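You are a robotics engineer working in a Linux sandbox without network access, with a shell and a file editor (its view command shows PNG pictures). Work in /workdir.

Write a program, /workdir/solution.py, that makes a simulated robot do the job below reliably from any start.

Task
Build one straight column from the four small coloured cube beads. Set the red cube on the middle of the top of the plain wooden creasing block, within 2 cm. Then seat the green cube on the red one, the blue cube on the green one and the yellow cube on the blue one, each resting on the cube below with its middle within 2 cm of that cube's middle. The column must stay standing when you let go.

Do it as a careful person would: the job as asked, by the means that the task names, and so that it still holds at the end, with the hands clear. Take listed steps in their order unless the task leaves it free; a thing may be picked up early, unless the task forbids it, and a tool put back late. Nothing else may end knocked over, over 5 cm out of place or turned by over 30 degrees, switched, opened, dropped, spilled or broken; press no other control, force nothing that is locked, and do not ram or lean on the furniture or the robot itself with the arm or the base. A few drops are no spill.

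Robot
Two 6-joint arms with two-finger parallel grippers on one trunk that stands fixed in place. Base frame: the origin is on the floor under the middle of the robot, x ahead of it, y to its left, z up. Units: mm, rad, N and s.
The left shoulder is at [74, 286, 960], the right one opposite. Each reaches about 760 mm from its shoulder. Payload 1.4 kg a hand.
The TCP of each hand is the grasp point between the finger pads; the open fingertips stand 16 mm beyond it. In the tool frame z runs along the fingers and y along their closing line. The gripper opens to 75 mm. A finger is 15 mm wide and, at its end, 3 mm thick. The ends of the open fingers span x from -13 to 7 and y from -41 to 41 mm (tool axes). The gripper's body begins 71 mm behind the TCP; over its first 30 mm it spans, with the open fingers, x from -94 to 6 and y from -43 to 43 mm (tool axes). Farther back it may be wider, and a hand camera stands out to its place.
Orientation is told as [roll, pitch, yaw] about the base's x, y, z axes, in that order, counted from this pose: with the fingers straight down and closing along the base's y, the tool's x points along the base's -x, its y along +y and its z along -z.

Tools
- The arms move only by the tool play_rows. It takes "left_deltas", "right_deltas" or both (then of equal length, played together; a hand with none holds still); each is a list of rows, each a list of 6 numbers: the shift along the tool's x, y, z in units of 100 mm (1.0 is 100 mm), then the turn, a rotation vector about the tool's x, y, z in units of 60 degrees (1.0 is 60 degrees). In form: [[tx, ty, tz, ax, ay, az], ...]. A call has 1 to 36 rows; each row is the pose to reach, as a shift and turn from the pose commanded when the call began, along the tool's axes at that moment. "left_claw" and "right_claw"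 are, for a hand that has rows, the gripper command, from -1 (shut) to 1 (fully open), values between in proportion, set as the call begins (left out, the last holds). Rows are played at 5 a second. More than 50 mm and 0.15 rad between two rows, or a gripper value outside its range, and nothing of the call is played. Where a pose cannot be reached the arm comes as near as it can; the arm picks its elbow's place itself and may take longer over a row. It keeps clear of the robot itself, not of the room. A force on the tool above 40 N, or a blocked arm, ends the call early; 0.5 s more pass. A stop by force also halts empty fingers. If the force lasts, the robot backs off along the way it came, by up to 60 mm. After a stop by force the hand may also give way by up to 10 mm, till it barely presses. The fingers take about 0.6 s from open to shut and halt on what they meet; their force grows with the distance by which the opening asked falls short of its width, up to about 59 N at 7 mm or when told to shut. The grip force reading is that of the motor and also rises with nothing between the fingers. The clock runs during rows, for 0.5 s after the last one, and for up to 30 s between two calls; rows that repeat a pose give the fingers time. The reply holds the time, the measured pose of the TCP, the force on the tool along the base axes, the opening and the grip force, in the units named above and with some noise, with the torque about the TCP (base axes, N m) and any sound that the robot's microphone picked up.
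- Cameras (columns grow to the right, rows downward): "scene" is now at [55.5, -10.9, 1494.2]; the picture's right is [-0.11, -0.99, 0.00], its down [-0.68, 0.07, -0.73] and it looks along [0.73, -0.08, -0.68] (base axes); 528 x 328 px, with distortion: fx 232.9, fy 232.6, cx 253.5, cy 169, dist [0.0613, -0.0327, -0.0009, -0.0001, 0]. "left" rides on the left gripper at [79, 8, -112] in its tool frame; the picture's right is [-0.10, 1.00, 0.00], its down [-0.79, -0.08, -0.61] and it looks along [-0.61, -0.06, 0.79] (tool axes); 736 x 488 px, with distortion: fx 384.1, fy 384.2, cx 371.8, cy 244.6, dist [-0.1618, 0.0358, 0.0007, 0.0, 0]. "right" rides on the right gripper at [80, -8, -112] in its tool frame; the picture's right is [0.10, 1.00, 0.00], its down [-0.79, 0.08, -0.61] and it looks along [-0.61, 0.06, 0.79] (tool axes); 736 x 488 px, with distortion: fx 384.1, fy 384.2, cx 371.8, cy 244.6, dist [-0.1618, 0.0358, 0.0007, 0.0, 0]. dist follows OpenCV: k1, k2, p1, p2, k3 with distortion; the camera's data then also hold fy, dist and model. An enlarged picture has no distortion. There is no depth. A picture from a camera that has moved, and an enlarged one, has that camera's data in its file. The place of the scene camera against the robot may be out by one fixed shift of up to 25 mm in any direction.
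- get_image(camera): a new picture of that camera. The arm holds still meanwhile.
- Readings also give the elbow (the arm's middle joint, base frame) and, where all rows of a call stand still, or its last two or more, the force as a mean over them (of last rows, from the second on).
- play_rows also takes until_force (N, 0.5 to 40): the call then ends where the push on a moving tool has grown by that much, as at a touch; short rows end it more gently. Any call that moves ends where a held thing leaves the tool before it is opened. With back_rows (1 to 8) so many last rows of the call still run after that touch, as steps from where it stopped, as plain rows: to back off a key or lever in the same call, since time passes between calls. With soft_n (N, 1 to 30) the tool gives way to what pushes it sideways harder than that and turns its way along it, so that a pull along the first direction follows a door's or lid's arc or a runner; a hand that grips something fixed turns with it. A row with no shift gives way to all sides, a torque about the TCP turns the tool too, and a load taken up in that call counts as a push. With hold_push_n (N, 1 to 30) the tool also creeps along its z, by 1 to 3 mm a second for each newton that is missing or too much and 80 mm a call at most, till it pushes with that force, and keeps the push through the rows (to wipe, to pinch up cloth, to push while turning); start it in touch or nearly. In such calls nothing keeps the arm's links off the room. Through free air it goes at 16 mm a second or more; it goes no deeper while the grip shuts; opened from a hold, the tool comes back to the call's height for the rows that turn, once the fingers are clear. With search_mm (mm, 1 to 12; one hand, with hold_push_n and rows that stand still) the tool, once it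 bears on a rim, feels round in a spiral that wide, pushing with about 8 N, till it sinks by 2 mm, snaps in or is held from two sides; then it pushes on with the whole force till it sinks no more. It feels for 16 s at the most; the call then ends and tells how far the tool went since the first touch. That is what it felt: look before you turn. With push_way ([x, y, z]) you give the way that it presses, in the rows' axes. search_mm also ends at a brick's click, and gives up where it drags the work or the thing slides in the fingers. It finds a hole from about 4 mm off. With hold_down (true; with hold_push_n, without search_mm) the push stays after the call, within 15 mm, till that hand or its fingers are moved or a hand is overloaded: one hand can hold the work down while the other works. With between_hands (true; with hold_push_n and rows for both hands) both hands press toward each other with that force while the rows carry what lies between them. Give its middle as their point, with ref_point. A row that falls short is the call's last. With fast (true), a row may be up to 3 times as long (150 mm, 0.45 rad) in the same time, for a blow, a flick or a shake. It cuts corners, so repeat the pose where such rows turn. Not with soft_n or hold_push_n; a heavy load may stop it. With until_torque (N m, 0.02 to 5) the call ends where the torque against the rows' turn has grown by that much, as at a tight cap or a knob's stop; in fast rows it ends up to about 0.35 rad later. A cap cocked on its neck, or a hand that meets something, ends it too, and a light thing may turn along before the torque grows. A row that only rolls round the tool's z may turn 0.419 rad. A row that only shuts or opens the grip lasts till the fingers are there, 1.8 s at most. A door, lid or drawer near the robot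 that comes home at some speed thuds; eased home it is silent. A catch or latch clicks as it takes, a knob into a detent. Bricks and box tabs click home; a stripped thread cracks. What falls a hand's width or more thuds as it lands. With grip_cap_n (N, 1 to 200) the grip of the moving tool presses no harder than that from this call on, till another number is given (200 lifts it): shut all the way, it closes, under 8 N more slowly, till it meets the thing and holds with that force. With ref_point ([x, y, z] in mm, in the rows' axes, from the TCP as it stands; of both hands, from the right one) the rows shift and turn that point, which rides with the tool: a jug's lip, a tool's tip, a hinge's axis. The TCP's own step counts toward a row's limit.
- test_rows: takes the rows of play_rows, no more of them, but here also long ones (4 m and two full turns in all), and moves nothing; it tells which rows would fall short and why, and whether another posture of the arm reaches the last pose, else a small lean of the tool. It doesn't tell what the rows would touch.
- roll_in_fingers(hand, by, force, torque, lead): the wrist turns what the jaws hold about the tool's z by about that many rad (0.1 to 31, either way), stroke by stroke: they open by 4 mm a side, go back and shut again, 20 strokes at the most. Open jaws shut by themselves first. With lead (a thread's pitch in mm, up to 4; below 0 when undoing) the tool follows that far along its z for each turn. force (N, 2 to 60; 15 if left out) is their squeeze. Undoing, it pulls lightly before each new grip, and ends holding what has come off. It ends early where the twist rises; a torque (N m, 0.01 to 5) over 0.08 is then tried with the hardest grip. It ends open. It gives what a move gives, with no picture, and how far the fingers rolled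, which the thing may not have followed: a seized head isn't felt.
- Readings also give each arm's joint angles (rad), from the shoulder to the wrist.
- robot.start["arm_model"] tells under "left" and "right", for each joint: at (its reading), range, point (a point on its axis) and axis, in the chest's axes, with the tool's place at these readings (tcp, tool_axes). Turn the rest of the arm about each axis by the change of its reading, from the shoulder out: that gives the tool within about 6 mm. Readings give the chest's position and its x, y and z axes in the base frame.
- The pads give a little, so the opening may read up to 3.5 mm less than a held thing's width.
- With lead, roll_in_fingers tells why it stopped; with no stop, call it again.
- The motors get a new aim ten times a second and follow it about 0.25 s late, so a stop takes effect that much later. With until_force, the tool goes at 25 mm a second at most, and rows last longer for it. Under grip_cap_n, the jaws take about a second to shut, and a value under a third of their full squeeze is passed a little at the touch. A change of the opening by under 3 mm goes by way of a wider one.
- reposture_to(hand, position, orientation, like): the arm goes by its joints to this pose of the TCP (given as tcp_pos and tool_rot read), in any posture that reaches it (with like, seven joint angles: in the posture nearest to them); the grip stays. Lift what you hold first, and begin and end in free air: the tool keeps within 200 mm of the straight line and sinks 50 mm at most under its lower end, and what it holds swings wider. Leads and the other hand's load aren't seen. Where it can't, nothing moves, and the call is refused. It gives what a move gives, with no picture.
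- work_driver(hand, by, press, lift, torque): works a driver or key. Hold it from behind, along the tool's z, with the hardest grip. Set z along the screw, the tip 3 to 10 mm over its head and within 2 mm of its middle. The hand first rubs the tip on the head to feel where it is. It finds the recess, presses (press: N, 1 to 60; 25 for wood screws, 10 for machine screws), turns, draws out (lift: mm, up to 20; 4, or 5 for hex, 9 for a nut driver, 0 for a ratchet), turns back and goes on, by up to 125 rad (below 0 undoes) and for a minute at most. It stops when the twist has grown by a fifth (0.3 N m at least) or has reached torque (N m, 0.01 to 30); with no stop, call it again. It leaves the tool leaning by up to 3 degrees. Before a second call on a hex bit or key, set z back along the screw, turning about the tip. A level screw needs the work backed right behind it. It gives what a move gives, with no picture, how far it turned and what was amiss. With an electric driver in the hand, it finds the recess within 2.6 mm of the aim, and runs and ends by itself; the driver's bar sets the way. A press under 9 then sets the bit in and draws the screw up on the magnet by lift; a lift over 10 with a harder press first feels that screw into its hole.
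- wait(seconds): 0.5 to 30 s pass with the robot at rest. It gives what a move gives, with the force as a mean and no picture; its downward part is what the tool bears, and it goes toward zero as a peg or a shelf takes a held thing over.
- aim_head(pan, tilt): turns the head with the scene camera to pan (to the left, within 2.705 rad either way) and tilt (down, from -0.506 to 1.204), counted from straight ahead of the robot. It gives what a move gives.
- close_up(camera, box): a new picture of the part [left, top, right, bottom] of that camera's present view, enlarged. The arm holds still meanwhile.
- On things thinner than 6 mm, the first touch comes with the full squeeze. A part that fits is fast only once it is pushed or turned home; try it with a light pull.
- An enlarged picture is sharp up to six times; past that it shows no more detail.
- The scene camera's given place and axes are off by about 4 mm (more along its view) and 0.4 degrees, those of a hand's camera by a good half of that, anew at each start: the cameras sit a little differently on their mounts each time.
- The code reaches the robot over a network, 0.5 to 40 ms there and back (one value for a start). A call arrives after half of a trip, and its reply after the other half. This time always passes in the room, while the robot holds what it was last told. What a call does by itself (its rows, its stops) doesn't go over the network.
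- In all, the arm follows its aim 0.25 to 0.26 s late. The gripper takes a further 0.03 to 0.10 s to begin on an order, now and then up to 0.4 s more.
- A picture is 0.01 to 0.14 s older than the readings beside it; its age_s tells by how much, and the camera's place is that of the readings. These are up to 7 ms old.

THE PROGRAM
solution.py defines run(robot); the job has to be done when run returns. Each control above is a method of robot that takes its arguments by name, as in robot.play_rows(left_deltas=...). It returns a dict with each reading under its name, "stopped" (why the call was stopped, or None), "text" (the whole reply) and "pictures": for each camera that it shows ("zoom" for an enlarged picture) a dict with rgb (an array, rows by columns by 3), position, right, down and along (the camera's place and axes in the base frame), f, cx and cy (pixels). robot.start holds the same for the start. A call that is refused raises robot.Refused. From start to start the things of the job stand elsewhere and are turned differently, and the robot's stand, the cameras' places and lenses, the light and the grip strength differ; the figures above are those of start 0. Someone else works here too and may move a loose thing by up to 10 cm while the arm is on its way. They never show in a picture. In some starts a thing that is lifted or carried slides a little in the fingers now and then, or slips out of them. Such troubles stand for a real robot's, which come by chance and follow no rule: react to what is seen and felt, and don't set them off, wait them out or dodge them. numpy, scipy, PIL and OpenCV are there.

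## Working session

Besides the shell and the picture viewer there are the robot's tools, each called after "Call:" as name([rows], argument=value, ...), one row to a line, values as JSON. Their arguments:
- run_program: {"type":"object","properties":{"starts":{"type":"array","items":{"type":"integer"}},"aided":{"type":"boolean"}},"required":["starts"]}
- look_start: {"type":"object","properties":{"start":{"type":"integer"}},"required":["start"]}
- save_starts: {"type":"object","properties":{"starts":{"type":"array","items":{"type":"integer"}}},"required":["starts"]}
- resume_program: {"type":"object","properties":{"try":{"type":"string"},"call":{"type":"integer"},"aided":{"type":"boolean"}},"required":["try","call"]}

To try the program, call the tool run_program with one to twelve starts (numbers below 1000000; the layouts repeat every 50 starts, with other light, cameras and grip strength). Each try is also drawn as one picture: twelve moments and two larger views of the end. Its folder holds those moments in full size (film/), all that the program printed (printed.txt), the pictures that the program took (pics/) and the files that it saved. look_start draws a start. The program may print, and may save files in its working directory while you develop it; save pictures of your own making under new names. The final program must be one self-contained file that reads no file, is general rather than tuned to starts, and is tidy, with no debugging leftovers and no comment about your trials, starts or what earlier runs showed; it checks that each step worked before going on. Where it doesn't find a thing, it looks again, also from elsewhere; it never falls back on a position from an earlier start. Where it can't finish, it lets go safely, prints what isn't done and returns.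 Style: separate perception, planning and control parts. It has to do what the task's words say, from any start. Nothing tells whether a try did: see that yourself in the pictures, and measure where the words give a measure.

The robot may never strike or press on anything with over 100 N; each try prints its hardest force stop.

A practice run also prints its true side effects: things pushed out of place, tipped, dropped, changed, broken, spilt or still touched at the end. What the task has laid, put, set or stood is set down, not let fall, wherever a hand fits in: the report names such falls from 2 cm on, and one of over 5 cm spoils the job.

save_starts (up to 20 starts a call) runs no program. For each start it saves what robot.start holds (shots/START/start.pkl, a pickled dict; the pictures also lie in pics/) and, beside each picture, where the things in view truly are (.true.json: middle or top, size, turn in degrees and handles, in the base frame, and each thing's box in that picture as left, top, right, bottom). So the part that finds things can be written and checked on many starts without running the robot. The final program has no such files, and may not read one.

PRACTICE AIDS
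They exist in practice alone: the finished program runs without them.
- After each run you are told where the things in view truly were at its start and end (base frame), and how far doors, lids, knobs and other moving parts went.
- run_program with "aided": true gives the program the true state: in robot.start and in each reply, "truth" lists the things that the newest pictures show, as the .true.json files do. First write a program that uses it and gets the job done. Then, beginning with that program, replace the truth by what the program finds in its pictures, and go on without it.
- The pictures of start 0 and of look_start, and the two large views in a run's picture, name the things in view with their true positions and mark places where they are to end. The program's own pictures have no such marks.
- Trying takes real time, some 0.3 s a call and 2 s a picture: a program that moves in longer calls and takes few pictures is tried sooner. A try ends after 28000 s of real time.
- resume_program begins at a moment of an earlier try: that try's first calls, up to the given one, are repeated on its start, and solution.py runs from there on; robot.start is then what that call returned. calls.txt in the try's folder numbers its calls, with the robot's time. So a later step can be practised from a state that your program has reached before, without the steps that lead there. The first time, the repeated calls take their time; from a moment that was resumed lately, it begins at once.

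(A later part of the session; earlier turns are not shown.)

```bash
cd /workdir && cat src/d_plan.py
```

```text
# ============================================================================= planning

class Arm:
    """The kinematics of one arm, from the robot's own description of it."""

    JOINTS = [0, 1, 3, 4, 5, 6]

    def __init__(self, start, side):
        model = start["arm_model"][side]
        chest = np.array(start["chest position"])
        self.side = side
        self.zero = np.array(model["at"])[self.JOINTS]
        self.limits = np.array(model["range"])[self.JOINTS].T
        self.pivots = np.array(model["point"])[self.JOINTS] + chest
        self.axes = unit(np.array(model["axis"])[self.JOINTS])
        self.tool = pose(turn(turn_vector(np.array(model["tool_axes"]).T)), np.array(model["tcp"]) + chest)
        self.tip = pose(None, FINGERTIP)                        # the grip frame, seen from the TCP
        shoulder, elbow, wrist, swivel, roll = self.pivots[1:]
        crossing = roll + self.axes[5] * ((swivel - roll) @ self.axes[5])
        self.crossing = carry(inverse(self.tool), crossing)     # where the last two axes meet
        self.last_link = np.linalg.norm(crossing - wrist)
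        self.length = np.linalg.norm(elbow - shoulder) + np.linalg.norm(wrist - elbow)
        self.shoulder = np.array([self.distance(shoulder), shoulder[2] - self.pivots[0, 2]])

    def bearing(self, point):
        return np.arctan2(*(point - self.pivots[0])[1::-1])

    def distance(self, points):
        return np.linalg.norm((points - self.pivots[0])[..., :2], axis=-1)

    def wrist(self, grip):
        """How far out and up from the shoulder the wrist is for a grip frame, and the way outward."""
        crossing = carry(grip @ inverse(self.tip), self.crossing) - self.pivots[0]
        plane = np.array([unit(crossing * [1, 1, 0]), UP])
        return plane @ crossing - self.last_link * unit(plane @ grip[:3, 2]) - self.shoulder, plane[0]

    def spare_reach(self, grip):
        return self.length - np.linalg.norm(self.wrist(grip)[0])

    def elbow_bend(self, grip):
        return 2 * np.arccos(min(1 - self.spare_reach(grip) / self.length, 1.0))

    def drawn_in(self, grip, spare):
        """The grip frame, brought nearer if need be, so that the arm keeps that many mm of reach spare."""
        (out, up), outward = self.wrist(grip)
        return shifted(grip, min(np.sqrt((self.length - spare) ** 2 - up ** 2) - out, 0.0) * outward)

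    def forward(self, joints):
        """The grip frames and their Jacobians for rows of joint angles."""
        frames = np.tile(np.eye(4), (len(joints), 1, 1))
        pivots, axes = [], []
        for pivot, axis, angles in zip(self.pivots, self.axes, (joints - self.zero).T):
            pivots.append(frames[:, :3, :3] @ pivot + frames[:, :3, 3])
            axes.append(frames[:, :3, :3] @ axis)
            joint = np.tile(np.eye(4), (len(joints), 1, 1))
            joint[:, :3, :3] = turn(np.outer(angles, axis))
            joint[:, :3, 3] = pivot - joint[:, :3, :3] @ pivot
            frames = frames @ joint
        frames = frames @ self.tool @ self.tip
        twists = np.concatenate([np.cross(axes, frames[:, :3, 3] - np.array(pivots)), axes], axis=2)
        return frames, twists.transpose(1, 2, 0)

    @staticmethod
    def joint_steps(jacobians, starts, ends):
        """The small changes of the joints that lead from grip frames to others near them."""
        lever = np.array([1, 1, 1, 600.0, 600.0, 600.0])
        swing = turn_vector(ends[:, :3, :3] @ starts[:, :3, :3].transpose(0, 2, 1))
        error = np.hstack([ends[:, :3, 3] - starts[:, :3, 3], swing]) * lever
        weighted = jacobians * lever[:, None]
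        back = weighted.transpose(0, 2, 1)
        return np.linalg.solve(back @ weighted + 25.0 * np.eye(6), back @ error[..., None])[..., 0], error

    def shortfall(self, grips):
        """By about how many mm the arm misses each of these grip frames."""
        joints = np.tile([0.0, 0.8, 1.2, 0.6, 1.57, 0.0], (len(grips), 1))
        joints[:, 0] = [self.bearing(grip[:3, 3]) for grip in grips]
        for _ in range(30):
            frames, jacobians = self.forward(joints)
            step, error = self.joint_steps(jacobians, frames, grips)
            step *= 0.3 / np.maximum(np.abs(step).max(axis=1, keepdims=True), 0.3)
            joints = np.clip(joints + step, self.limits[0] + 0.04, self.limits[1] - 0.04)
        return np.linalg.norm(error, axis=1)


def hand_points():
    """Points on the fingers, the gripper's body, the camera and its line of sight, in the grip frame."""
    points = []
    for depth in np.arange(0, 89, 8):
        for x in np.linspace(0, -11 - 1.02 * depth, 2 + depth // 16):
            points += [(x, side * (WORKING_GAP / 2 + 3 + 0.3 * depth), -depth) for side in (-1, 1)]
    points += [(x, y, z) for x in (-100, -50, 0) for y in (-48, 0, 48) for z in (-90, -130, -170)]
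    points += [(x, y, z) for x in (30, 60, 88) for y in (-20, 20) for z in (-115, -145)]
    points += list(np.linspace([10, 0, -17], [64, 0, -110], 6))
    return np.array(points, float)


HAND = hand_points()
HAND_MARGIN = 8.0 + 0.1 * np.linalg.norm(HAND, axis=1)
LEANS = np.radians([20, 25, 30, 35, 40, 45, 49, 52.5])
# Where the left hand stands to look over the desk (x, y, z, heading, lean); the right one mirrors it.
LOOKOUTS = [(340.0, 400.0, 985.0, -0.75, 0.45), (460.0, 220.0, 950.0, -1.3, 0.25),
            (300.0, 200.0, 950.0, -1.3, 0.0), (540.0, 280.0, 940.0, -1.0, 0.45)]
HOPELESS = 40.0     # a grasp that costs more is out of reach or blocked
Grasp = namedtuple("Grasp", "cost side grip")


def hold(lean):
    """The pose in the grip frame of a bead that is pinched well by a hand of that lean."""
    return inverse(pose(leaning(lean), [-4.5 + 5.7 * lean, 0.0, -3.0]))


def crowding(obstacles, grips):
    """For each grip frame, a cost that grows as the hand comes near anything."""
    points = np.array([carry(grip, HAND) for grip in grips])
    distances = obstacles.query(points, distance_upper_bound=1.5 * HAND_MARGIN.max())[0]
    lack = np.clip(1.0 - distances / (1.5 * HAND_MARGIN), 0.0, 1.0) ** 2
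    return 8.0 * lack.max(axis=1) + 0.6 * lack.sum(axis=1)


def rank_grasps(arm, obstacles, spot, held, skew_cost, offset=np.zeros(3)):
    """The grasps that have a bead, held so, upright at the spot with any heading; the best comes first.

    The offset is how far the arm's readings put the spot from where the obstacles were mapped.
    """
    skews = np.radians(np.arange(0, 360, 7.5))
    grips = np.array([spot @ upright([0, 0, 0], skew) @ inverse(held) for skew in skews])
    swings = np.abs(wrapped(np.arctan2(-grips[:, 0, 1], grips[:, 1, 1]) - arm.bearing(spot[:3, 3])))
    grips, skews, swings = (values[swings < 1.3] for values in (grips, skews, swings))
    spare = np.array([arm.spare_reach(grip) for grip in grips])
    costs = (skew_cost * np.abs(wrapped(skews, np.pi / 2)) + 0.8 * swings ** 2
             + crowding(obstacles, [shifted(grip, -offset) for grip in grips])
             + 0.8 * arm.shortfall(grips)
             + 0.3 * np.maximum(12.0 - spare, 0.0) + 0.05 * np.maximum(40.0 - spare, 0.0))
    return [Grasp(costs[index], arm.side, grips[index]) for index in np.argsort(costs)]


def rank_picks(arms, scene, colour, bead, seat, failed, offset=np.zeros(3)):
    """The grasps to pick a bead with, best first, with a lean that also suits the seat if one is given."""
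    near_bead, near_seat = scene.obstacles(colour), scene.obstacles(colour, with_block=False)
    ways = [(arm, lean) for arm in arms for lean in LEANS]
    seating = np.array([0.0 if seat is None else rank_grasps(arm, near_seat, seat, hold(lean), 1.0)[0].cost
                        for arm, lean in ways])
    picks = []
    for (arm, lean), cost in zip(ways, seating - seating.min()):
        cost += 1.5 * lean + 8.0 * max(lean - LEANS[-2], 0.0)
        for grasp in rank_grasps(arm, near_bead, bead, hold(lean), 4.0, offset):
            repeats = sum(np.exp(-2.0 * angle_between(grasp.grip, other.grip) ** 2)
                          for other in failed if other.side == arm.side)
            picks.append(Grasp(grasp.cost + cost + 0.8 * repeats, arm.side, arm.drawn_in(grasp.grip, 8.0)))
    return sorted(picks, key=lambda pick: pick.cost)


def free_spot(arms, obstacles, bare):
    """A place for a bead among the points of bare desk, far from other things and edges, near both arms."""
    spots = bare[::7]
    surrounded = cKDTree(bare).query_ball_point(spots, 70.0, return_length=True)
    room = np.minimum(obstacles.query(spots + 10 * UP, distance_upper_bound=90.0)[0], 90.0)
    reach = np.max([arm.distance(spots) for arm in arms], axis=0)
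    merit = room + 250.0 * surrounded / surrounded.max() - 0.5 * np.maximum(reach, 460.0)
    return upright(spots[merit.argmax()] + UP * BEAD_SIZE / 2, 0.0)


def clear_height(obstacles, start, end, lowest):
    """The height from which on the hand passes everything on its way between two grip frames."""
    for height in lowest + np.arange(0.0, 130.0, 15.0):
        ends = [shifted(grip, UP * (height - grip[2, 3])) for grip in (start, end)]
        points = np.array([carry(blend(*ends, part), HAND) for part in np.linspace(0, 1, 25)])
        if obstacles.query(points, distance_upper_bound=40.0)[0].min() > 32.0:
            break
    return height
```

```bash
cd /workdir && cat src/e_control.py
```

```text
# ============================================================================== control

class Setback(Exception):
    """A step did not work out; the desk has to be looked over again."""


class Missing(Setback):
    """A thing of the job is in the view of no camera."""


def close_up(robot, name, lens, camera, points):
    """An enlarged picture of the part of a camera's view that holds the points."""
    local = carry(inverse(camera), points)
    local[:, 2] = np.maximum(local[:, 2], 0.7 * np.abs(local[:, :2]).max(axis=1))
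    pixels = cv2.projectPoints(local, np.zeros(3), np.zeros(3), lens_matrix(lens),
                               np.asarray(lens.get("dist", np.zeros(5)), float))[0][:, 0]
    full = np.array(lens["rgb"].shape[1::-1], float)
    size = full * np.clip((np.ptp(pixels, axis=0) / full).max(), 1 / 6, 0.98)
    corner = np.clip((pixels.min(axis=0) + pixels.max(axis=0) - size) / 2, 0, full - size)
    box = [int(round(value)) for value in (*corner, *(corner + size))]
    return robot.close_up(camera=name, box=box)["pictures"]["zoom"]


class DeadBands:
    """Friction holds each joint until its command has run ahead; this tracks by how much it has."""

    USUAL = np.array([0.005, 0.011, 0.006, 0.005, 0.003, 0.003])

    def __init__(self):
        self.half_width = self.USUAL
        self.lead = np.zeros(6)

    def update(self, asked, moved):
        lead = self.lead + asked - moved
        sliding = np.abs(moved) > 0.0035
        way = np.where(sliding, np.sign(moved), np.sign(lead))
        if np.abs(asked).max() > 0.25:
            self.half_width = self.USUAL
        else:
            at_edge = np.where(sliding, way * self.lead < 0, way * lead > self.half_width)
            found = np.where(at_edge, (self.half_width + way * lead) / 2, self.half_width)
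            self.half_width = np.clip(found, 0.5 * self.USUAL, 2.0 * self.USUAL)
        self.lead = np.where(sliding, way * self.half_width, np.clip(lead, -self.half_width, self.half_width))

    def slack(self, step):
        """What has to be added to a step of the joints for them to carry it out."""
        return (np.sign(step) * self.half_width - self.lead) * np.clip(np.abs(step) / 0.002 - 0.5, 0, 1)


class Hand:
    """One arm with its gripper and camera. All poses are as this arm's readings have them."""

    def __init__(self, robot, side):
        self.robot, self.side = robot, side
        self.arm = Arm(robot.start, side)
        self.read(robot.start)
        self.command = self.tool
        self.lens = robot.start["pictures"][side]
        self.mount = inverse(self.tool) @ camera_pose(self.lens)
        self.calibrated = False
        self.bands = DeadBands()
        self.sag = 20.0                 # how much lower than its readings the hand was last found to be
        self.held = None                # the fit of the held bead, in the grip frame

    def read(self, reply):
        rotation = Rotation.from_euler("xyz", reply[self.side + "_tool_rot"]).as_matrix()
        self.tool = pose(rotation @ FINGERS_DOWN, reply[self.side + "_tcp_pos"])
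        self.joints = np.array(reply[self.side + "_joint angles"])[Arm.JOINTS]
        self.gap = reply[self.side + "_finger_gap"]

    @property
    def grip(self):
        return self.tool @ self.arm.tip

    @property
    def aim(self):
        return self.command @ self.arm.tip

    # ---- moving

    def rows_along(self, path):
        steps = [inverse(self.command) @ grip @ inverse(self.arm.tip) for grip in path]
        rows = [np.r_[step[:3, 3] / 100, turn_vector(step[:3, :3]) * 3 / np.pi].tolist() for step in steps]
        return {self.side + "_deltas": rows}

    def reaches(self, grip):
        """Whether the robot's own test lets the hand come down to a grip frame, and a little beyond."""
        path = [self.arm.drawn_in(shifted(grip, shift), 8.0) for shift in ([0, 0, 65.0], [-8.0, 0, -12.0])]
        return "fall short" not in self.robot.test_rows(**self.rows_along(path))["text"]

    def play(self, path, gap=None, **options):
        """Command a row for each grip frame of the path; returns why the arm was stopped, if it was."""
        if gap is not None:
            options[self.side + "_claw"] = 2 * gap / FULL_GAP - 1
        reply = self.robot.play_rows(**self.rows_along(path), **options)
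        before, asked = self.joints, self.joint_step(self.aim, path[-1])
        self.read(reply)
        self.bands.update(asked, self.joints - before)
        self.command = pose(turn(turn_vector(path[-1][:3, :3])), path[-1][:3, 3]) @ inverse(self.arm.tip)
        if reply["stopped"]:
            self.command = self.tool
        return reply["stopped"]

    def jacobian(self):
        return self.arm.forward(self.joints[None])[1]

    def joint_step(self, start, end):
        return Arm.joint_steps(self.jacobian(), start[None], end[None])[0][0]

    def move(self, goal, gap=None, stride=24.0, spare=6.0):
        """Go straight to a grip frame at about stride mm a row, starting and ending gently.

        A nearly stretched arm sways, so there it goes slower and is given time to settle.
        """
        goal = self.arm.drawn_in(goal, spare)
        for _ in range(2):
            bends = [self.arm.elbow_bend(grip) for grip in (self.aim, goal)]
            rows = max(np.linalg.norm((goal - self.aim)[:3, 3]) / stride, angle_between(self.aim, goal) / 0.08,
                       abs(bends[1] - bends[0]) / (0.06 * min(bends) + 0.03))
            rest = 1 if bends[1] > 0.75 else 5
            rows = int(np.clip(np.ceil(rows) + 1, 2, 36 - rest))
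            parts = 0.5 - 0.5 * np.cos(np.pi * np.arange(1, rows + 1) / rows)
            stopped = self.play([blend(self.aim, goal, part) for part in parts] + [goal] * rest, gap)
            if stopped:
                raise Setback(f"the {self.side} arm was stopped: {stopped}")
            if np.linalg.norm((self.aim - self.grip)[:3, 3]) < 40.0:
                return
            self.command = self.tool
        raise Setback(f"the {self.side} arm fell short of its goal")

    def nudge(self, goal, take_up_slack=True):
        """Move by what is missing to a nearby grip frame; joints that turn back get their slack added."""
        extra = self.jacobian()[0] @ self.bands.slack(self.joint_step(self.grip, goal)) * take_up_slack
        self.move(pose(turn(extra[3:]) @ goal[:3, :3] @ self.grip[:3, :3].T @ self.aim[:3, :3],
                       self.aim[:3, 3] + goal[:3, 3] - self.grip[:3, 3] + extra[:3]), stride=6.0)

    def relax(self):
        """Take the strain out of the joints, so that the jolt of the fingers does not set the arm moving."""
        self.play([self.grip] * 2)

    def rise_to(self, height, spare=6.0):
        if self.aim[2, 3] < height:
            self.move(shifted(self.aim, UP * (height - self.aim[2, 3])), spare=spare)

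    def travel(self, goal, height, gap=None):
        """Go up to that height and over to above the goal."""
        self.rise_to(height, spare=25.0)
        self.move(shifted(goal, UP * (height - goal[2, 3])), gap, spare=25.0)

    def set_gap(self, gap, rows=4, **options):
        self.play([self.aim] * rows, gap, **options)

    def go_to_lookout(self, index):
        """Stand high above the desk; the first lookout is also clear of the scene camera's view."""
        x, y, z, heading, lean = LOOKOUTS[index]
        mirror = 1 if self.side == "left" else -1
        goal = pose(turn(heading * mirror * UP) @ leaning(lean), [x, y * mirror, z])
        if np.linalg.norm((self.grip - goal)[:3, 3]) > 30.0:
            self.rise_to(DESK_HEIGHT + 180.0, spare=25.0)
            self.move(goal)
        if angle_between(self.grip, self.aim) > 0.025:      # a stop leaves the command a little in doubt
            self.command = self.tool

    def descend(self, measure, tolerance, clearance):
        """Bring a frame that rides with the hand down on a target; measure() gives both anew.

        It has arrived within tolerance sideways and clearance above, or where it no longer goes down.
        """
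        unanswered, meant = 0.0, np.inf
        for _ in range(30):
            tolerance += 0.03
            riding, target = measure()
            *aside, height = carry(inverse(target), riding[:3, 3])
            askew = np.arccos(min(riding[:3, 2] @ target[:3, 2], 1.0)) > 0.09
            low = height < 4.0
            unanswered = max(unanswered + height - meant, 0.0) if low and meant < 4.0 else 0.0
            in_line = np.hypot(*aside) < (1.6 * tolerance if low else tolerance + 0.25 * height)
            if not in_line or (askew and height < 15.0):
                meant = np.clip(height, 18.0 if askew else 7.0, 25.0)
            elif height - clearance <= unanswered / 3.5:
                return
            else:
                meant = 0.45 * height - 0.3 - 0.3 * unanswered
            goal = stacked(target, meant)
            if height < min(2.0, meant):
                goal = shifted(riding, (meant - height) * target[:3, 2])
            elif height < 12.0:
                goal = pose(riding[:3, :3], goal[:3, 3])
            self.nudge(goal @ inverse(riding) @ self.grip, take_up_slack=not low or meant > height)
        raise Setback(f"the {self.side} hand did not settle on its target")

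    def lower_to_desk(self):
        """Go down in short steps until the hand no longer follows."""
        heights = [self.grip[2, 3]]
        while len(heights) < 4 or heights[-4] - heights[-1] > 3.0:
            self.move(shifted(self.aim, -3.0 * UP))
            heights.append(self.grip[2, 3])

    def take_up(self, bead):
        """Shut the fingers on a bead, which as a rule turns it flat against them, and lift it."""
        self.relax()
        held = inverse(self.grip) @ bead.pose
        self.held = bead._replace(pose=held)
        self.set_gap(0.0, rows=7, grip_cap_n=12.0)
        self.rise_to(self.grip[2, 3] + 30.0)
        if self.gap < BEAD_SIZE + 0.8:
            held = held @ upright([0, 0, 0], wrapped(np.arctan2(held[1, 1], held[1, 0]), np.pi / 2))
        self.held = bead._replace(pose=shifted(held, [0.0, -held[1, 3], 0.0]))

    def let_go(self):
        self.relax()
        self.set_gap(WORKING_GAP)
        self.held = None
        self.rise_to(self.grip[2, 3] + 35.0)

    # ---- looking

    def look(self, points):
        view = View(close_up(self.robot, self.side, self.lens, self.tool @ self.mount, points))
        self.tool = view.camera @ inverse(self.mount)
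        return view

    def look_at(self, solid, frame, margin):
        ways = np.vstack([np.eye(3), -np.eye(3)])
        return self.look(np.vstack([carry(frame, solid.points) + margin * way for way in ways]))

    def calibrate(self):
        """Measure where the fully open fingertips lie in front of the camera."""
        view = self.look(carry(self.grip, [(0, y, z) for y in (-50, 50) for z in (-25, 20)]))
        fit = fit_fingertips(view, self.grip, self.gap)
        if fit.support > 0.6:
            self.arm.tip = pose(None, carry(inverse(self.tool), fit.pose[:3, 3]))
            self.calibrated = True

    def shadow(self, view, with_bead=True):
        """Mask of what the fingers and a held bead cover."""
        mask = view.silhouette(fingers_solid(self.gap), self.grip, grow=0.7)
        if self.held and with_bead:
            mask |= view.silhouette(self.held.solid, self.grip @ self.held.pose, grow=0.7)
        return mask

    def find(self, colour, shapes, guess, leeway, swivels=(0.0, -0.5, 0.5)):
        """Fit a thing that should lie within leeway mm of the guess, first roughly, then enlarged."""
        view = self.look_at(shapes[0], guess, leeway)
        guesses = [(shapes[0], guess @ upright([0, 0, 0], swivel)) for swivel in swivels]
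        fit = fit_solid(view, colour, guesses, leeway / 3, 0.05, 0.2, self.shadow(view))
        view = self.look_at(fit.solid, fit.pose, 8.0)
        guesses = [(shape, fit.pose) for shape in shapes]
        fit = fit_solid(view, colour, guesses, 6.0, 0.05, 0.1, self.shadow(view))
        if fit.support < 0.45:
            raise Setback(f"nothing {colour} of the right shape is where it was seen")
        return fit

    def follow(self, colour, known):
        """Fit a thing again after a small move."""
        view = self.look_at(known.solid, known.pose, 6.0)
        fit = fit_solid(view, colour, [(known.solid, known.pose)], 3.0, 0.015, 0.02, self.shadow(view))
        if fit.support < 0.4:
            return self.find(colour, [known.solid], known.pose, 15.0)
        return fit

    def has_bead(self):
        return self.held is not None and 6.0 < self.gap < 19.0

    def check_held(self, colour):
        """Fit the bead in the fingers again, since it may have slid."""
        if not self.has_bead():
            raise Setback(f"the {colour} bead is not in the fingers")
        view = self.look_at(BEAD, self.grip @ self.held.pose, 8.0)
        hidden = self.shadow(view, with_bead=False)
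        solid, guess = self.held.solid, self.grip @ self.held.pose
        fit = fit_solid(view, colour, [(solid, guess)], 2.0, 0.04, 0.04, hidden)
        if fit.support < 0.75:
            guesses = [(solid, pose(turn(angle * self.grip[:3, 1]) @ guess[:3, :3], guess[:3, 3]))
                       for angle in np.linspace(-0.5, 0.5, 5)]
            other = fit_solid(view, colour, guesses, 4.0, 0.15, 0.15, hidden)
            fit = other if other.support > fit.support + 0.05 else fit
        self.held = fit._replace(pose=inverse(self.grip) @ fit.pose)
        if fit.support < 0.35:
            raise Setback(f"the {colour} bead cannot be made out in the fingers")


class Stacker:
    """Looks the desk over, moves one bead, checks the result, and so on until the column stands."""

    def __init__(self, robot):
        self.robot = robot
        self.hands = {side: Hand(robot, side) for side in SIDES}
        self.arms = [hand.arm for hand in self.hands.values()]
        self.scene = None
        self.brought = 0                # how many beads were ever carried to the column
        self.built = 0                  # how many were last seen to stand in it
        self.stagger = np.zeros((len(ORDER), 3))    # how far each sits off the one below, in the block's axes
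        self.leeway = 45.0              # how far from the place seen from afar a hand camera seeks a thing
        self.moving = None              # the colour of the bead that is being moved
        self.doubted = {colour: [] for colour in ORDER}     # where each bead was sought in vain
        self.failed = []                # the grasps that were tried since a bead was last lifted

    def park(self):
        for hand in self.hands.values():
            hand.go_to_lookout(0)

    def scene_view(self):
        self.robot.aim_head(pan=0.0, tilt=1.0)
        lens = self.robot.get_image(camera="scene")["pictures"]["scene"]
        low, high = WORK_AREA.min(axis=0), WORK_AREA.max(axis=0)
        tiles = []
        for x in ((0.0, 0.47), (0.42, 1.0)):
            for y in ((0.0, 0.51), (0.49, 1.0)):
                corners = [low + (high - low) * [a, b, 0] + z * UP for a in x for b in y for z in (0, 70)]
                tiles.append(close_up(self.robot, "scene", lens, camera_pose(lens), corners))
        return View(stitch(tiles))

    def search(self, seek):
        """What seek(view) first finds in the hand cameras' views from their lookouts, or None."""
        for index in range(len(LOOKOUTS)):
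            for side, hand in self.hands.items():
                hand.go_to_lookout(index)
                found = seek(View(self.robot.get_image(camera=side)["pictures"][side]))
                hand.go_to_lookout(0)
                if found is not None:
                    return found
        return None

    def survey(self):
        self.park()
        view = self.scene_view()
        block = find_block(view)
        block = self.search(find_block) if block is None else block
        if block is None:
            raise Missing("the block is not to be seen")
        self.scene = scene = Scene(view, block, self.brought, self.doubted)
        self.built = len(scene.column)
        for colour in ORDER[self.built:self.built + 1]:
            if colour not in scene.loose and self.search(lambda other: scene.add_bead(
                    other, colour, likeliest(other, spot_beads(other, colour), self.doubted[colour]))) is None:
                raise Missing(f"the {colour} bead is not to be seen")

    def first_in_reach(self, grasps):
        for grasp in grasps:
            if grasp.cost < HOPELESS and self.hands[grasp.side].reaches(grasp.grip):
                return grasp
        raise Setback(f"no way to hold the {self.moving} bead is in reach")

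    def pick(self, grasp, seat):
        colour, hand = self.moving, self.hands[grasp.side]
        seen = self.scene.loose[colour]
        self.failed.append(grasp)
        hand.travel(grasp.grip, DESK_HEIGHT + 130.0, WORKING_GAP if hand.calibrated else FULL_GAP)
        if not hand.calibrated:
            hand.calibrate()
        hand.move(shifted(grasp.grip, 65.0 * UP), WORKING_GAP, spare=15.0)
        bead = hand.find(colour, BEAD_LIES, shifted(seen, hand.sag * UP), self.leeway)
        offset = bead.pose[:3, 3] - seen[:3, 3]
        picks = rank_picks([hand.arm], self.scene, colour, bead.pose, seat, self.failed[:-1], offset)
        held = inverse(self.first_in_reach(picks).grip) @ bead.pose
        self.doubted[colour].pop()
        hand.sag = offset[2]
        hand.nudge(stacked(bead.pose, 45.0) @ inverse(held))

        def measure():
            nonlocal bead
            bead = hand.follow(colour, bead)
            return hand.grip @ held, bead.pose

        hand.descend(measure, tolerance=1.4, clearance=1.2)
        hand.take_up(bead)
        hand.check_held(colour)
        self.failed = []

    def bring(self, hand, spot, held, hover):
        """Carry the bead, as low as is safe, to so many mm above a spot."""
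        obstacles = self.scene.obstacles(self.moving, with_block=False)
        goal = self.first_in_reach(rank_grasps(hand.arm, obstacles, spot, held, 1.0)).grip
        start = shifted(hand.grip, -hand.sag * UP)
        height = clear_height(self.scene.obstacles(self.moving), start, goal, max(goal[2, 3] + hover, start[2, 3]))
        hand.travel(goal, height + hand.sag)
        hand.move(shifted(goal, (hover + hand.sag) * UP))

    def stack(self, hand):
        colour, scene = self.moving, self.scene
        seat = scene.seat()

        def check_held():
            hand.check_held(colour)
            if not 0.1 < lean_of(inverse(hand.held.pose)) < 1.02:
                raise Setback(f"the {colour} bead has turned in the fingers")

        check_held()
        self.brought = max(self.brought, self.built + 1)
        self.bring(hand, seat, hand.held.pose, 38.0)
        check_held()
        if scene.column:
            below, rise = ORDER[self.built - 1], BEAD_SIZE
            base = hand.find(below, BEAD_LIES, shifted(scene.column[-1], hand.sag * UP), self.leeway)
        else:
            below, rise = "wood", BEAD_SIZE / 2
            base = hand.find(below, [BLOCK], shifted(scene.block, hand.sag * UP), self.leeway, (0.0, np.pi))
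        offset = stacked(base.pose, rise)[:3, 3] - seat[:3, 3]
        hand.sag = offset[2]
        grasp = self.first_in_reach(rank_grasps(hand.arm, scene.obstacles(colour, with_block=False),
                                                stacked(base.pose, rise), hand.held.pose, 1.0, offset))
        # The bead goes over the middle of all those under it, so that small errors do not add up.
        self.stagger[self.built:] = 0.0
        places = np.cumsum(self.stagger, axis=0)[:max(self.built, 1)]
        inward = scene.block[:3, :3] @ (places.mean(axis=0) - places[-1])
        resting = inverse(base.pose) @ shifted(grasp.grip @ hand.held.pose, inward)
        hand.nudge(stacked(base.pose @ resting, 35.0) @ inverse(hand.held.pose))

        def measure():
            nonlocal base
            check_held()
            base = hand.follow(below, base)
            return hand.grip @ hand.held.pose, base.pose @ resting

        hand.descend(measure, tolerance=0.8 if scene.column else 1.2, clearance=0.8)
        bead = hand.held._replace(pose=hand.grip @ hand.held.pose)
        hand.let_go()
        bead = hand.follow(colour, bead)
        view = hand.look_at(base.solid, base.pose, 8.0)
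        hidden = hand.shadow(view) | view.silhouette(bead.solid, bead.pose, grow=0.7)
        base = fit_solid(view, below, [(base.solid, base.pose)], 4.0, 0.03, 0.03, hidden)
        self.check_seat(scene.block[:3, :3].T @ (bead.pose - stacked(base.pose, rise))[:3, 3])

    def check_seat(self, error):
        if np.hypot(*error[:2]) > 5.5 or abs(error[2]) > 4.0:
            raise Setback(f"the {self.moving} bead does not sit where it was put")
        self.stagger[self.built, :2] = error[:2]

    def empty_hands(self):
        """Set a bead that is still held on a free part of the desk."""
        for hand in self.hands.values():
            if hand.held:
                hand.set_gap(None)
            if hand.has_bead():
                lean = np.clip(lean_of(hand.grip), LEANS[0], LEANS[-2])
                _, bare = map_desk(self.scene_view())
                spot = free_spot(self.arms, self.scene.obstacles(self.moving), bare)
                self.bring(hand, spot, hold(lean), 25.0)
                hand.lower_to_desk()
                hand.let_go()
            elif hand.held:
                hand.held = None
                hand.rise_to(hand.grip[2, 3] + 35.0)

    def advance(self):
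        """Take up one bead, and seat it on the column if it is the next and that can be done well."""
        scene = self.scene
        strays = scene.in_the_way()
        self.moving = colour = strays[0] if strays else ORDER[self.built]
        bead, seat = scene.loose[colour], scene.seat()
        self.doubted[colour].append(bead[:3, 3])
        fetch = self.first_in_reach(rank_picks(self.arms, scene, colour, bead, None, self.failed))
        for direct in [] if strays else rank_picks(self.arms, scene, colour, bead, seat, self.failed):
            if direct.cost < fetch.cost + 4.0 and self.hands[direct.side].reaches(direct.grip):
                self.pick(direct, seat)
                self.stack(self.hands[direct.side])
                return
        self.pick(fetch, None)

    def work(self, attempts=24):
        """Tell whether the whole column was seen to stand; the last rounds only clear the hands."""
        searches = 0
        for attempt in range(attempts + 3):
            try:
                self.empty_hands()
                self.survey()
                if self.built == len(ORDER) or attempt >= attempts:
                    return self.built == len(ORDER)
                self.advance()
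            except (Setback, self.robot.Refused) as setback:
                searches += isinstance(setback, Missing)
                self.leeway = min(self.leeway + 10.0, 85.0)
                print(f"Setback: {setback}.")
                if searches == 3:
                    break
        return False


def run(robot):
    stacker = Stacker(robot)
    if stacker.work():
        print("The column of four beads stands on the block.")
    elif stacker.built < len(ORDER):
        print("Not done: the column lacks", ", ".join(ORDER[stacker.built:]))
    else:
        print("Not done: the last check of the column.")
```

```bash
cd /workdir && cat dev/debug.py && cat dev/show.py && cat dev/sum.py && cat dev/mk.py && cat dev/x5.py && cat dev/ed.py && ls runs | tail -12
```

```text
# ---- development tracing
import pickle, time, traceback, builtins
np.set_printoptions(linewidth=200, suppress=True, precision=1)
_LOG = []
_OUT = []
def _t(*a): _OUT.append(' '.join(map(str, a)))
def print(*a): _t(*a); builtins.print(*a)
def _pic(view): return dict(rgb=view.rgb.astype(np.uint8), f=view.focal, cx=view.centre[0], cy=view.centre[1], position=view.eye, right=view.camera[:3,0], down=view.camera[:3,1], along=view.camera[:3,2])
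def _wrap():
    g = globals()
    real_fit = g['fit_solid']
    def fit_solid(view, colour, guesses, shift, tilt, swivel, hidden=None):
        f = real_fit(view, colour, guesses, shift, tilt, swivel, hidden)
        gs = guesses[0][1]
        k = BEAD_LIES.index(f.solid) if f.solid in BEAD_LIES else -1
        _t(f"    fit#{len(_LOG)} {colour} k{k} sup {f.support:.2f} at {f.pose[:3,3]} d {f.pose[:3,3]-gs[:3,3]} tilt {np.degrees(f.pose[:2,2])} drot {np.degrees(turn_vector(f.pose[:3,:3]@gs[:3,:3].T))} f{view.focal:.0f}")
        _LOG.append(dict(view=_pic(view), colour=colour, guesses=[(BEAD_LIES.index(s) if s in BEAD_LIES else -1, p) for s, p in guesses], spread=(shift, tilt, swivel), hidden=None if hidden is None else np.packbits(hidden), fit=(k, f.pose, f.support)))
        return f
    g['fit_solid'] = fit_solid
    real_play = Hand.play
    def play(self, path, gap=None, **o):
        b = self.grip; ok = 'EXC'
        try:
            ok = real_play(self, path, gap, **o)
            return ok
        finally:
            _t(f"  {self.side} n{len(path)} at {self.grip[:3,3]} moved {self.grip[:3,3]-b[:3,3]} lag {self.grip[:3,3]-path[-1][:3,3]} ang {angle_between(self.grip,path[-1]):.3f} lean {np.degrees(lean_of(self.grip)):.0f} gap {self.gap} F {_F.get(self.side)} hw {(1000*self.bands.half_width[:4]).round().astype(int)} ld {(1000*self.bands.lead[:4]).round().astype(int)} sp {self.arm.spare_reach(self.aim):.0f} {'SHORT' if ok or np.linalg.norm(self.grip[:3,3]-path[-1][:3,3])>30 else ''}")
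    Hand.play = play
    real_desc = Hand.descend
    def descend(self, measure, *a, **k):
        def m():
            r, t = measure()
            _t(f"  > error {carry(inverse(t), r[:3,3])} rot {np.degrees(turn_vector(t[:3,:3].T@r[:3,:3]))}")
            return r, t
        return real_desc(self, m, *a, **k)
    Hand.descend = descend
    real_take = Hand.take_up
    def take_up(self, bead):
        _t('take'); real_take(self, bead); _t('taken', self.gap)
    Hand.take_up = take_up
    real_cal = Hand.calibrate
    def calibrate(self):
        real_cal(self); _t('calibrate', self.side, self.calibrated, self.arm.tip[:3,3]-FINGERTIP)
    Hand.calibrate = calibrate
    real_seat = Stacker.check_seat
    def check_seat(self, error):
        _t('seated', self.moving, error); return real_seat(self, error)
    Stacker.check_seat = check_seat
    real_rank = g['rank_picks']; _P = {}
    def rank_picks(arms, scene, colour, bead, seat, failed, *a):
        r = real_rank(arms, scene, colour, bead, seat, failed, *a); _P.update(r=r, bead=bead, seat=seat, a=a); return r
    g['rank_picks'] = rank_picks
    real_first = Stacker.first_in_reach
    def first_in_reach(self, grasps):
        p = real_first(self, grasps); k = [q is p for q in grasps].index(True)
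        if k: _t('VETO', k)
        if grasps is _P.get('r'):
            arm = self.hands[p.side].arm; h = np.arctan2(-p.grip[0,1], p.grip[1,1]); bead = _P['bead']
            _t(f"plan {self.moving} {'direct' if _P['seat'] is not None else 'fetch'} {p.side} cost {p.cost:.1f} radial {arm.distance(bead[:3,3]):.0f} lean {np.degrees(np.arccos(-p.grip[2,2])):.0f} swing {np.degrees(wrapped(h-arm.bearing(bead[:3,3]))):.0f} skew {np.degrees(wrapped(h-heading_of(bead),np.pi/2)):.0f} {_P['a']}")
        return p
    Stacker.first_in_reach = first_in_reach
    real_view = Stacker.scene_view
    def scene_view(self):
        view = real_view(self)
        _LOG.append(dict(view=_pic(view), colour='scene', built=self.brought))
        return view
    Stacker.scene_view = scene_view
    real_survey = Stacker.survey
    def survey(self):
        n = len(_LOG)
        real_survey(self); s = self.scene
        _t(f'SURVEY#{n} block', s.block[:2,3], round(np.degrees(heading_of(s.block))), 'column', len(s.column), [c[:2,3] for c in s.column[-1:]], 'loose', {c: p[:3,3].round().tolist() for c, p in s.loose.items()})
    Stacker.survey = survey
    real_run = g['run']
    _F = {}
    def run(robot):
        class Spy:
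            start = robot.start; Refused = robot.Refused; n = 0
            def __getattr__(self, name):
                def call(**k):
                    Spy.n += 1
                    r = getattr(robot, name)(**k)
                    for s in SIDES:
                        if s + '_contact_force' in r: _F[s] = np.round(r[s + '_contact_force'])
                    if r.get('stopped'): _t('STOPPED call', Spy.n, r['stopped'])
                    if name == 'aim_head': _t('call', Spy.n, 't', r.get('time_s'))
                    extra = [l for l in r['text'].split('\n') if 'sound' in l.lower() or 'heard' in l.lower()]
                    if extra: _t('SOUND call', Spy.n, extra)
                    return r
                return call
        try:
            real_run(Spy())
        except Exception:
            print(traceback.format_exc())
        for e in _LOG: e['view']['rgb'] = cv2.imencode('.jpg', e['view']['rgb'], [1, 97, cv2.IMWRITE_JPEG_SAMPLING_FACTOR, cv2.IMWRITE_JPEG_SAMPLING_FACTOR_444])[1]
        pickle.dump(_LOG, open('log.pkl', 'wb'))
        open('trace.txt', 'w').write('\n'.join(_OUT) + '\n')
    g['run'] = run
_wrap()
from lib import *
def load(d):
    log=pickle.load(open(glob.glob(f'/workdir/runs/{d}*/log.pkl')[0],'rb'));return log
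def view_of(e):
    p=dict(e['view']);p['rgb']=cv2.imdecode(p['rgb'],1);return View(p)
def solid_of(k): return BLOCK if k<0 else BEAD_LIES[k]
def hidden_of(e,v): return None if e['hidden'] is None else np.unpackbits(e['hidden'])[:v.size.prod()].reshape(v.size[::-1])>0
if __name__=='__main__':
    log=load(sys.argv[1]);ims=[]
    for i in map(int,sys.argv[2:]):
        e=log[i];v=view_of(e)
        if e['colour']=='scene':
            B=find_block(v);im=draw(v,[(BLOCK,B)],size=(552,366)) if B is not None else draw(v,[],size=(552,366))
            ims.append(im)
            if B is not None: im=cv2.resize(cv2.getRectSubPix(v.rgb.astype(np.uint8),(138,92),tuple(map(float,v.project(B[:3,3]+[0,0,15])))),(552,366),interpolation=cv2.INTER_CUBIC)
        else:
            im=draw(v,[(solid_of(e['fit'][0]),e['fit'][1])],size=(552,366))
            cv2.putText(im,f"{i} {e['colour']} {e['fit'][2]:.2f}",(5,20),0,.6,(255,255,255),2)
        ims.append(im)
    sheet(ims,min(4,len(ims)))
import sys,glob,re
for d in sorted(sum((glob.glob(f'/workdir/runs/{a}*') for a in sys.argv[1:]),[])):
    try: L=open(d+'/trace.txt').read().split('\n')
    except Exception: continue
    print('==',d.split('/')[-1]);steps=0;low=[];plan='';last='';out=[];fm=0
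    for l in L:
        if l.startswith('  > error'): steps+=1;last=l[10:l.index(']')+1];continue
        m=re.match(r'    fit#(\d+) (\w+) k\S+ sup (\S+)',l)
        if m:
            if float(m[3])<.7: low.append(f'#{m[1]}{m[2][0]}{m[3][1:]}')
            continue
        if l.startswith('  left') or l.startswith('  right'):
            if 'SHORT' in l: out.append('SHORT')
            continue
        if l.startswith('plan') and 'array' in l:
            w=l.split();out.append(f"{w[1]} {'F/' if w[2][0]=='f' else ''}{w[3][0]} c{w[5]} r{w[7]} l{w[9]} sw{w[11]} sk{w[13]} off{[round(float(x)) for x in re.findall(r'-?[0-9]+[.]?[0-9]*',l[l.index('array'):])]}")
        elif l.startswith('seated'): out.append(f'seat {steps} {" ".join(last.split())}->{" ".join(l.split()[2:])}');steps=0
        elif l.startswith('VETO'): out.append(l)
        elif l=='take': out.append(f'pick {steps} {" ".join(last.split())}');steps=0
        elif l.startswith('taken'): out[-1]+=' g'+l.split()[1]
        elif l.startswith('calibrate') and 'False' in l: out.append('UNCAL')
        elif l.startswith(('Setback','STOPPED','SOUND','Not','Trace')): out.append((f'({steps} steps) ' if steps else '')+'!'+l[:110]);steps=0
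        elif l.startswith('SURVEY'):
            if out: print('  ',' | '.join(out),' '.join(low[:8]))
            out=[];low=[]
    if out: print('  ',' | '.join(out),' '.join(low[:8]))
"""mk.py START FILE...: build solution.py for resume experiments (START's pictures and model are embedded)."""
import pickle,glob,sys,numpy as np
from lib import *
s=pickle.load(open(f'/workdir/shots/{sys.argv[1]}/start.pkl','rb'))
d={'arm_model':s['arm_model'],'chest position':s['chest position'],'lens':{},'mount':{}}
for side in SIDES:
    p=s['pictures'][side];d['lens'][side]={k:(v if k!='rgb' else v.shape) for k,v in p.items()}
    T=pose(Rotation.from_euler('xyz',s[side+'_tool_rot']).as_matrix()@FINGERS_DOWN,s[side+'_tcp_pos']);d['mount'][side]=inverse(T)@camera_pose(p)
src=''.join(open(f).read() for f in sorted(glob.glob('/workdir/src/*.py')))
tail='''
import pickle
_D=pickle.loads(%r)
_inner_run=run
def run(robot):
    st=dict(robot.start); st['arm_model']=_D['arm_model']; st['chest position']=_D['chest position']; st['pictures']={}
    for side in SIDES:
        T=pose(Rotation.from_euler('xyz',st[side+'_tool_rot']).as_matrix()@FINGERS_DOWN,st[side+'_tcp_pos'])@_D['mount'][side]
        st['pictures'][side]=dict(_D['lens'][side],rgb=np.zeros(_D['lens'][side]['rgb']),position=T[:3,3],right=T[:3,0],down=T[:3,1],along=T[:3,2])
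    class R:
        start=st
        def __getattr__(self,n): return getattr(robot,n)
    _inner_run(R())
'''%pickle.dumps(d)
open('/workdir/solution.py','w').write(src+''.join(open('/workdir/dev/'+f).read() for f in sys.argv[2:])+tail)

def run(robot):
    np.set_printoptions(linewidth=200, suppress=True, precision=2)
    h = Hand(robot, 'left')
    h.read(robot.wait(seconds=0.5)); h.command = h.tool
    last = {}
    class Spy:
        def __getattr__(self, n):
            def f(**k):
                last['r'] = getattr(robot, n)(**k); return last['r']
            return f
    h.robot = Spy()
    real = h.play
    def play(*a, **k):
        r = real(*a, **k); print('  n', len(a[0]), 'sp %.0f' % h.arm.spare_reach(a[0][-1]), 'at', h.grip[:3,3].round(), 'lag', (h.grip-a[0][-1])[:3,3].round(), 'ang %.3f' % angle_between(h.grip, a[0][-1]), h.joints[1:4], last['r']['left_contact_force'], (r or '')[:20]); return r
    h.play = play
    def g(z, lean, swing=0.): return pose(turn(UP * (h.arm.bearing(np.array([800, 223, 0])) + swing)) @ leaning(np.radians(lean)), [800, 223, z])
    h.go_to_lookout(0)
    for z, sw in ((880, 0.), (835, -0.12)):
        h.move(g(z, 52.5), spare=25.)
        try:
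            for sp in (15, 7, 15, 5, 15, 3, 15, 1):
                h.move(g(z, 52.5, 0) if sp == 15 else g(z+9, 47, sw), spare=float(sp), stride=6.)
        except Setback as e: print(e); print(last['r']['text'][:400])
        h.go_to_lookout(0)
def sub(path, old, new):
    p='/workdir/src/'+path;s=open(p).read()
    assert s.count(old)==1,(s.count(old),old)
    open(p,'w').write(s.replace(old,new))
def between(path, a, b, new):
    p='/workdir/src/'+path;s=open(p).read()
    assert s.count(a)==1,(s.count(a),a)
    i=s.index(a);j=s.index(b,i) if b else len(s)
    open(p,'w').write(s[:i]+new+s[j:])
021_start80
022_start80
023_start80
024_start80
025_start76
025_start80
026_start51
026_start54
026_start64
026_start72
026_start83
026_start88
```

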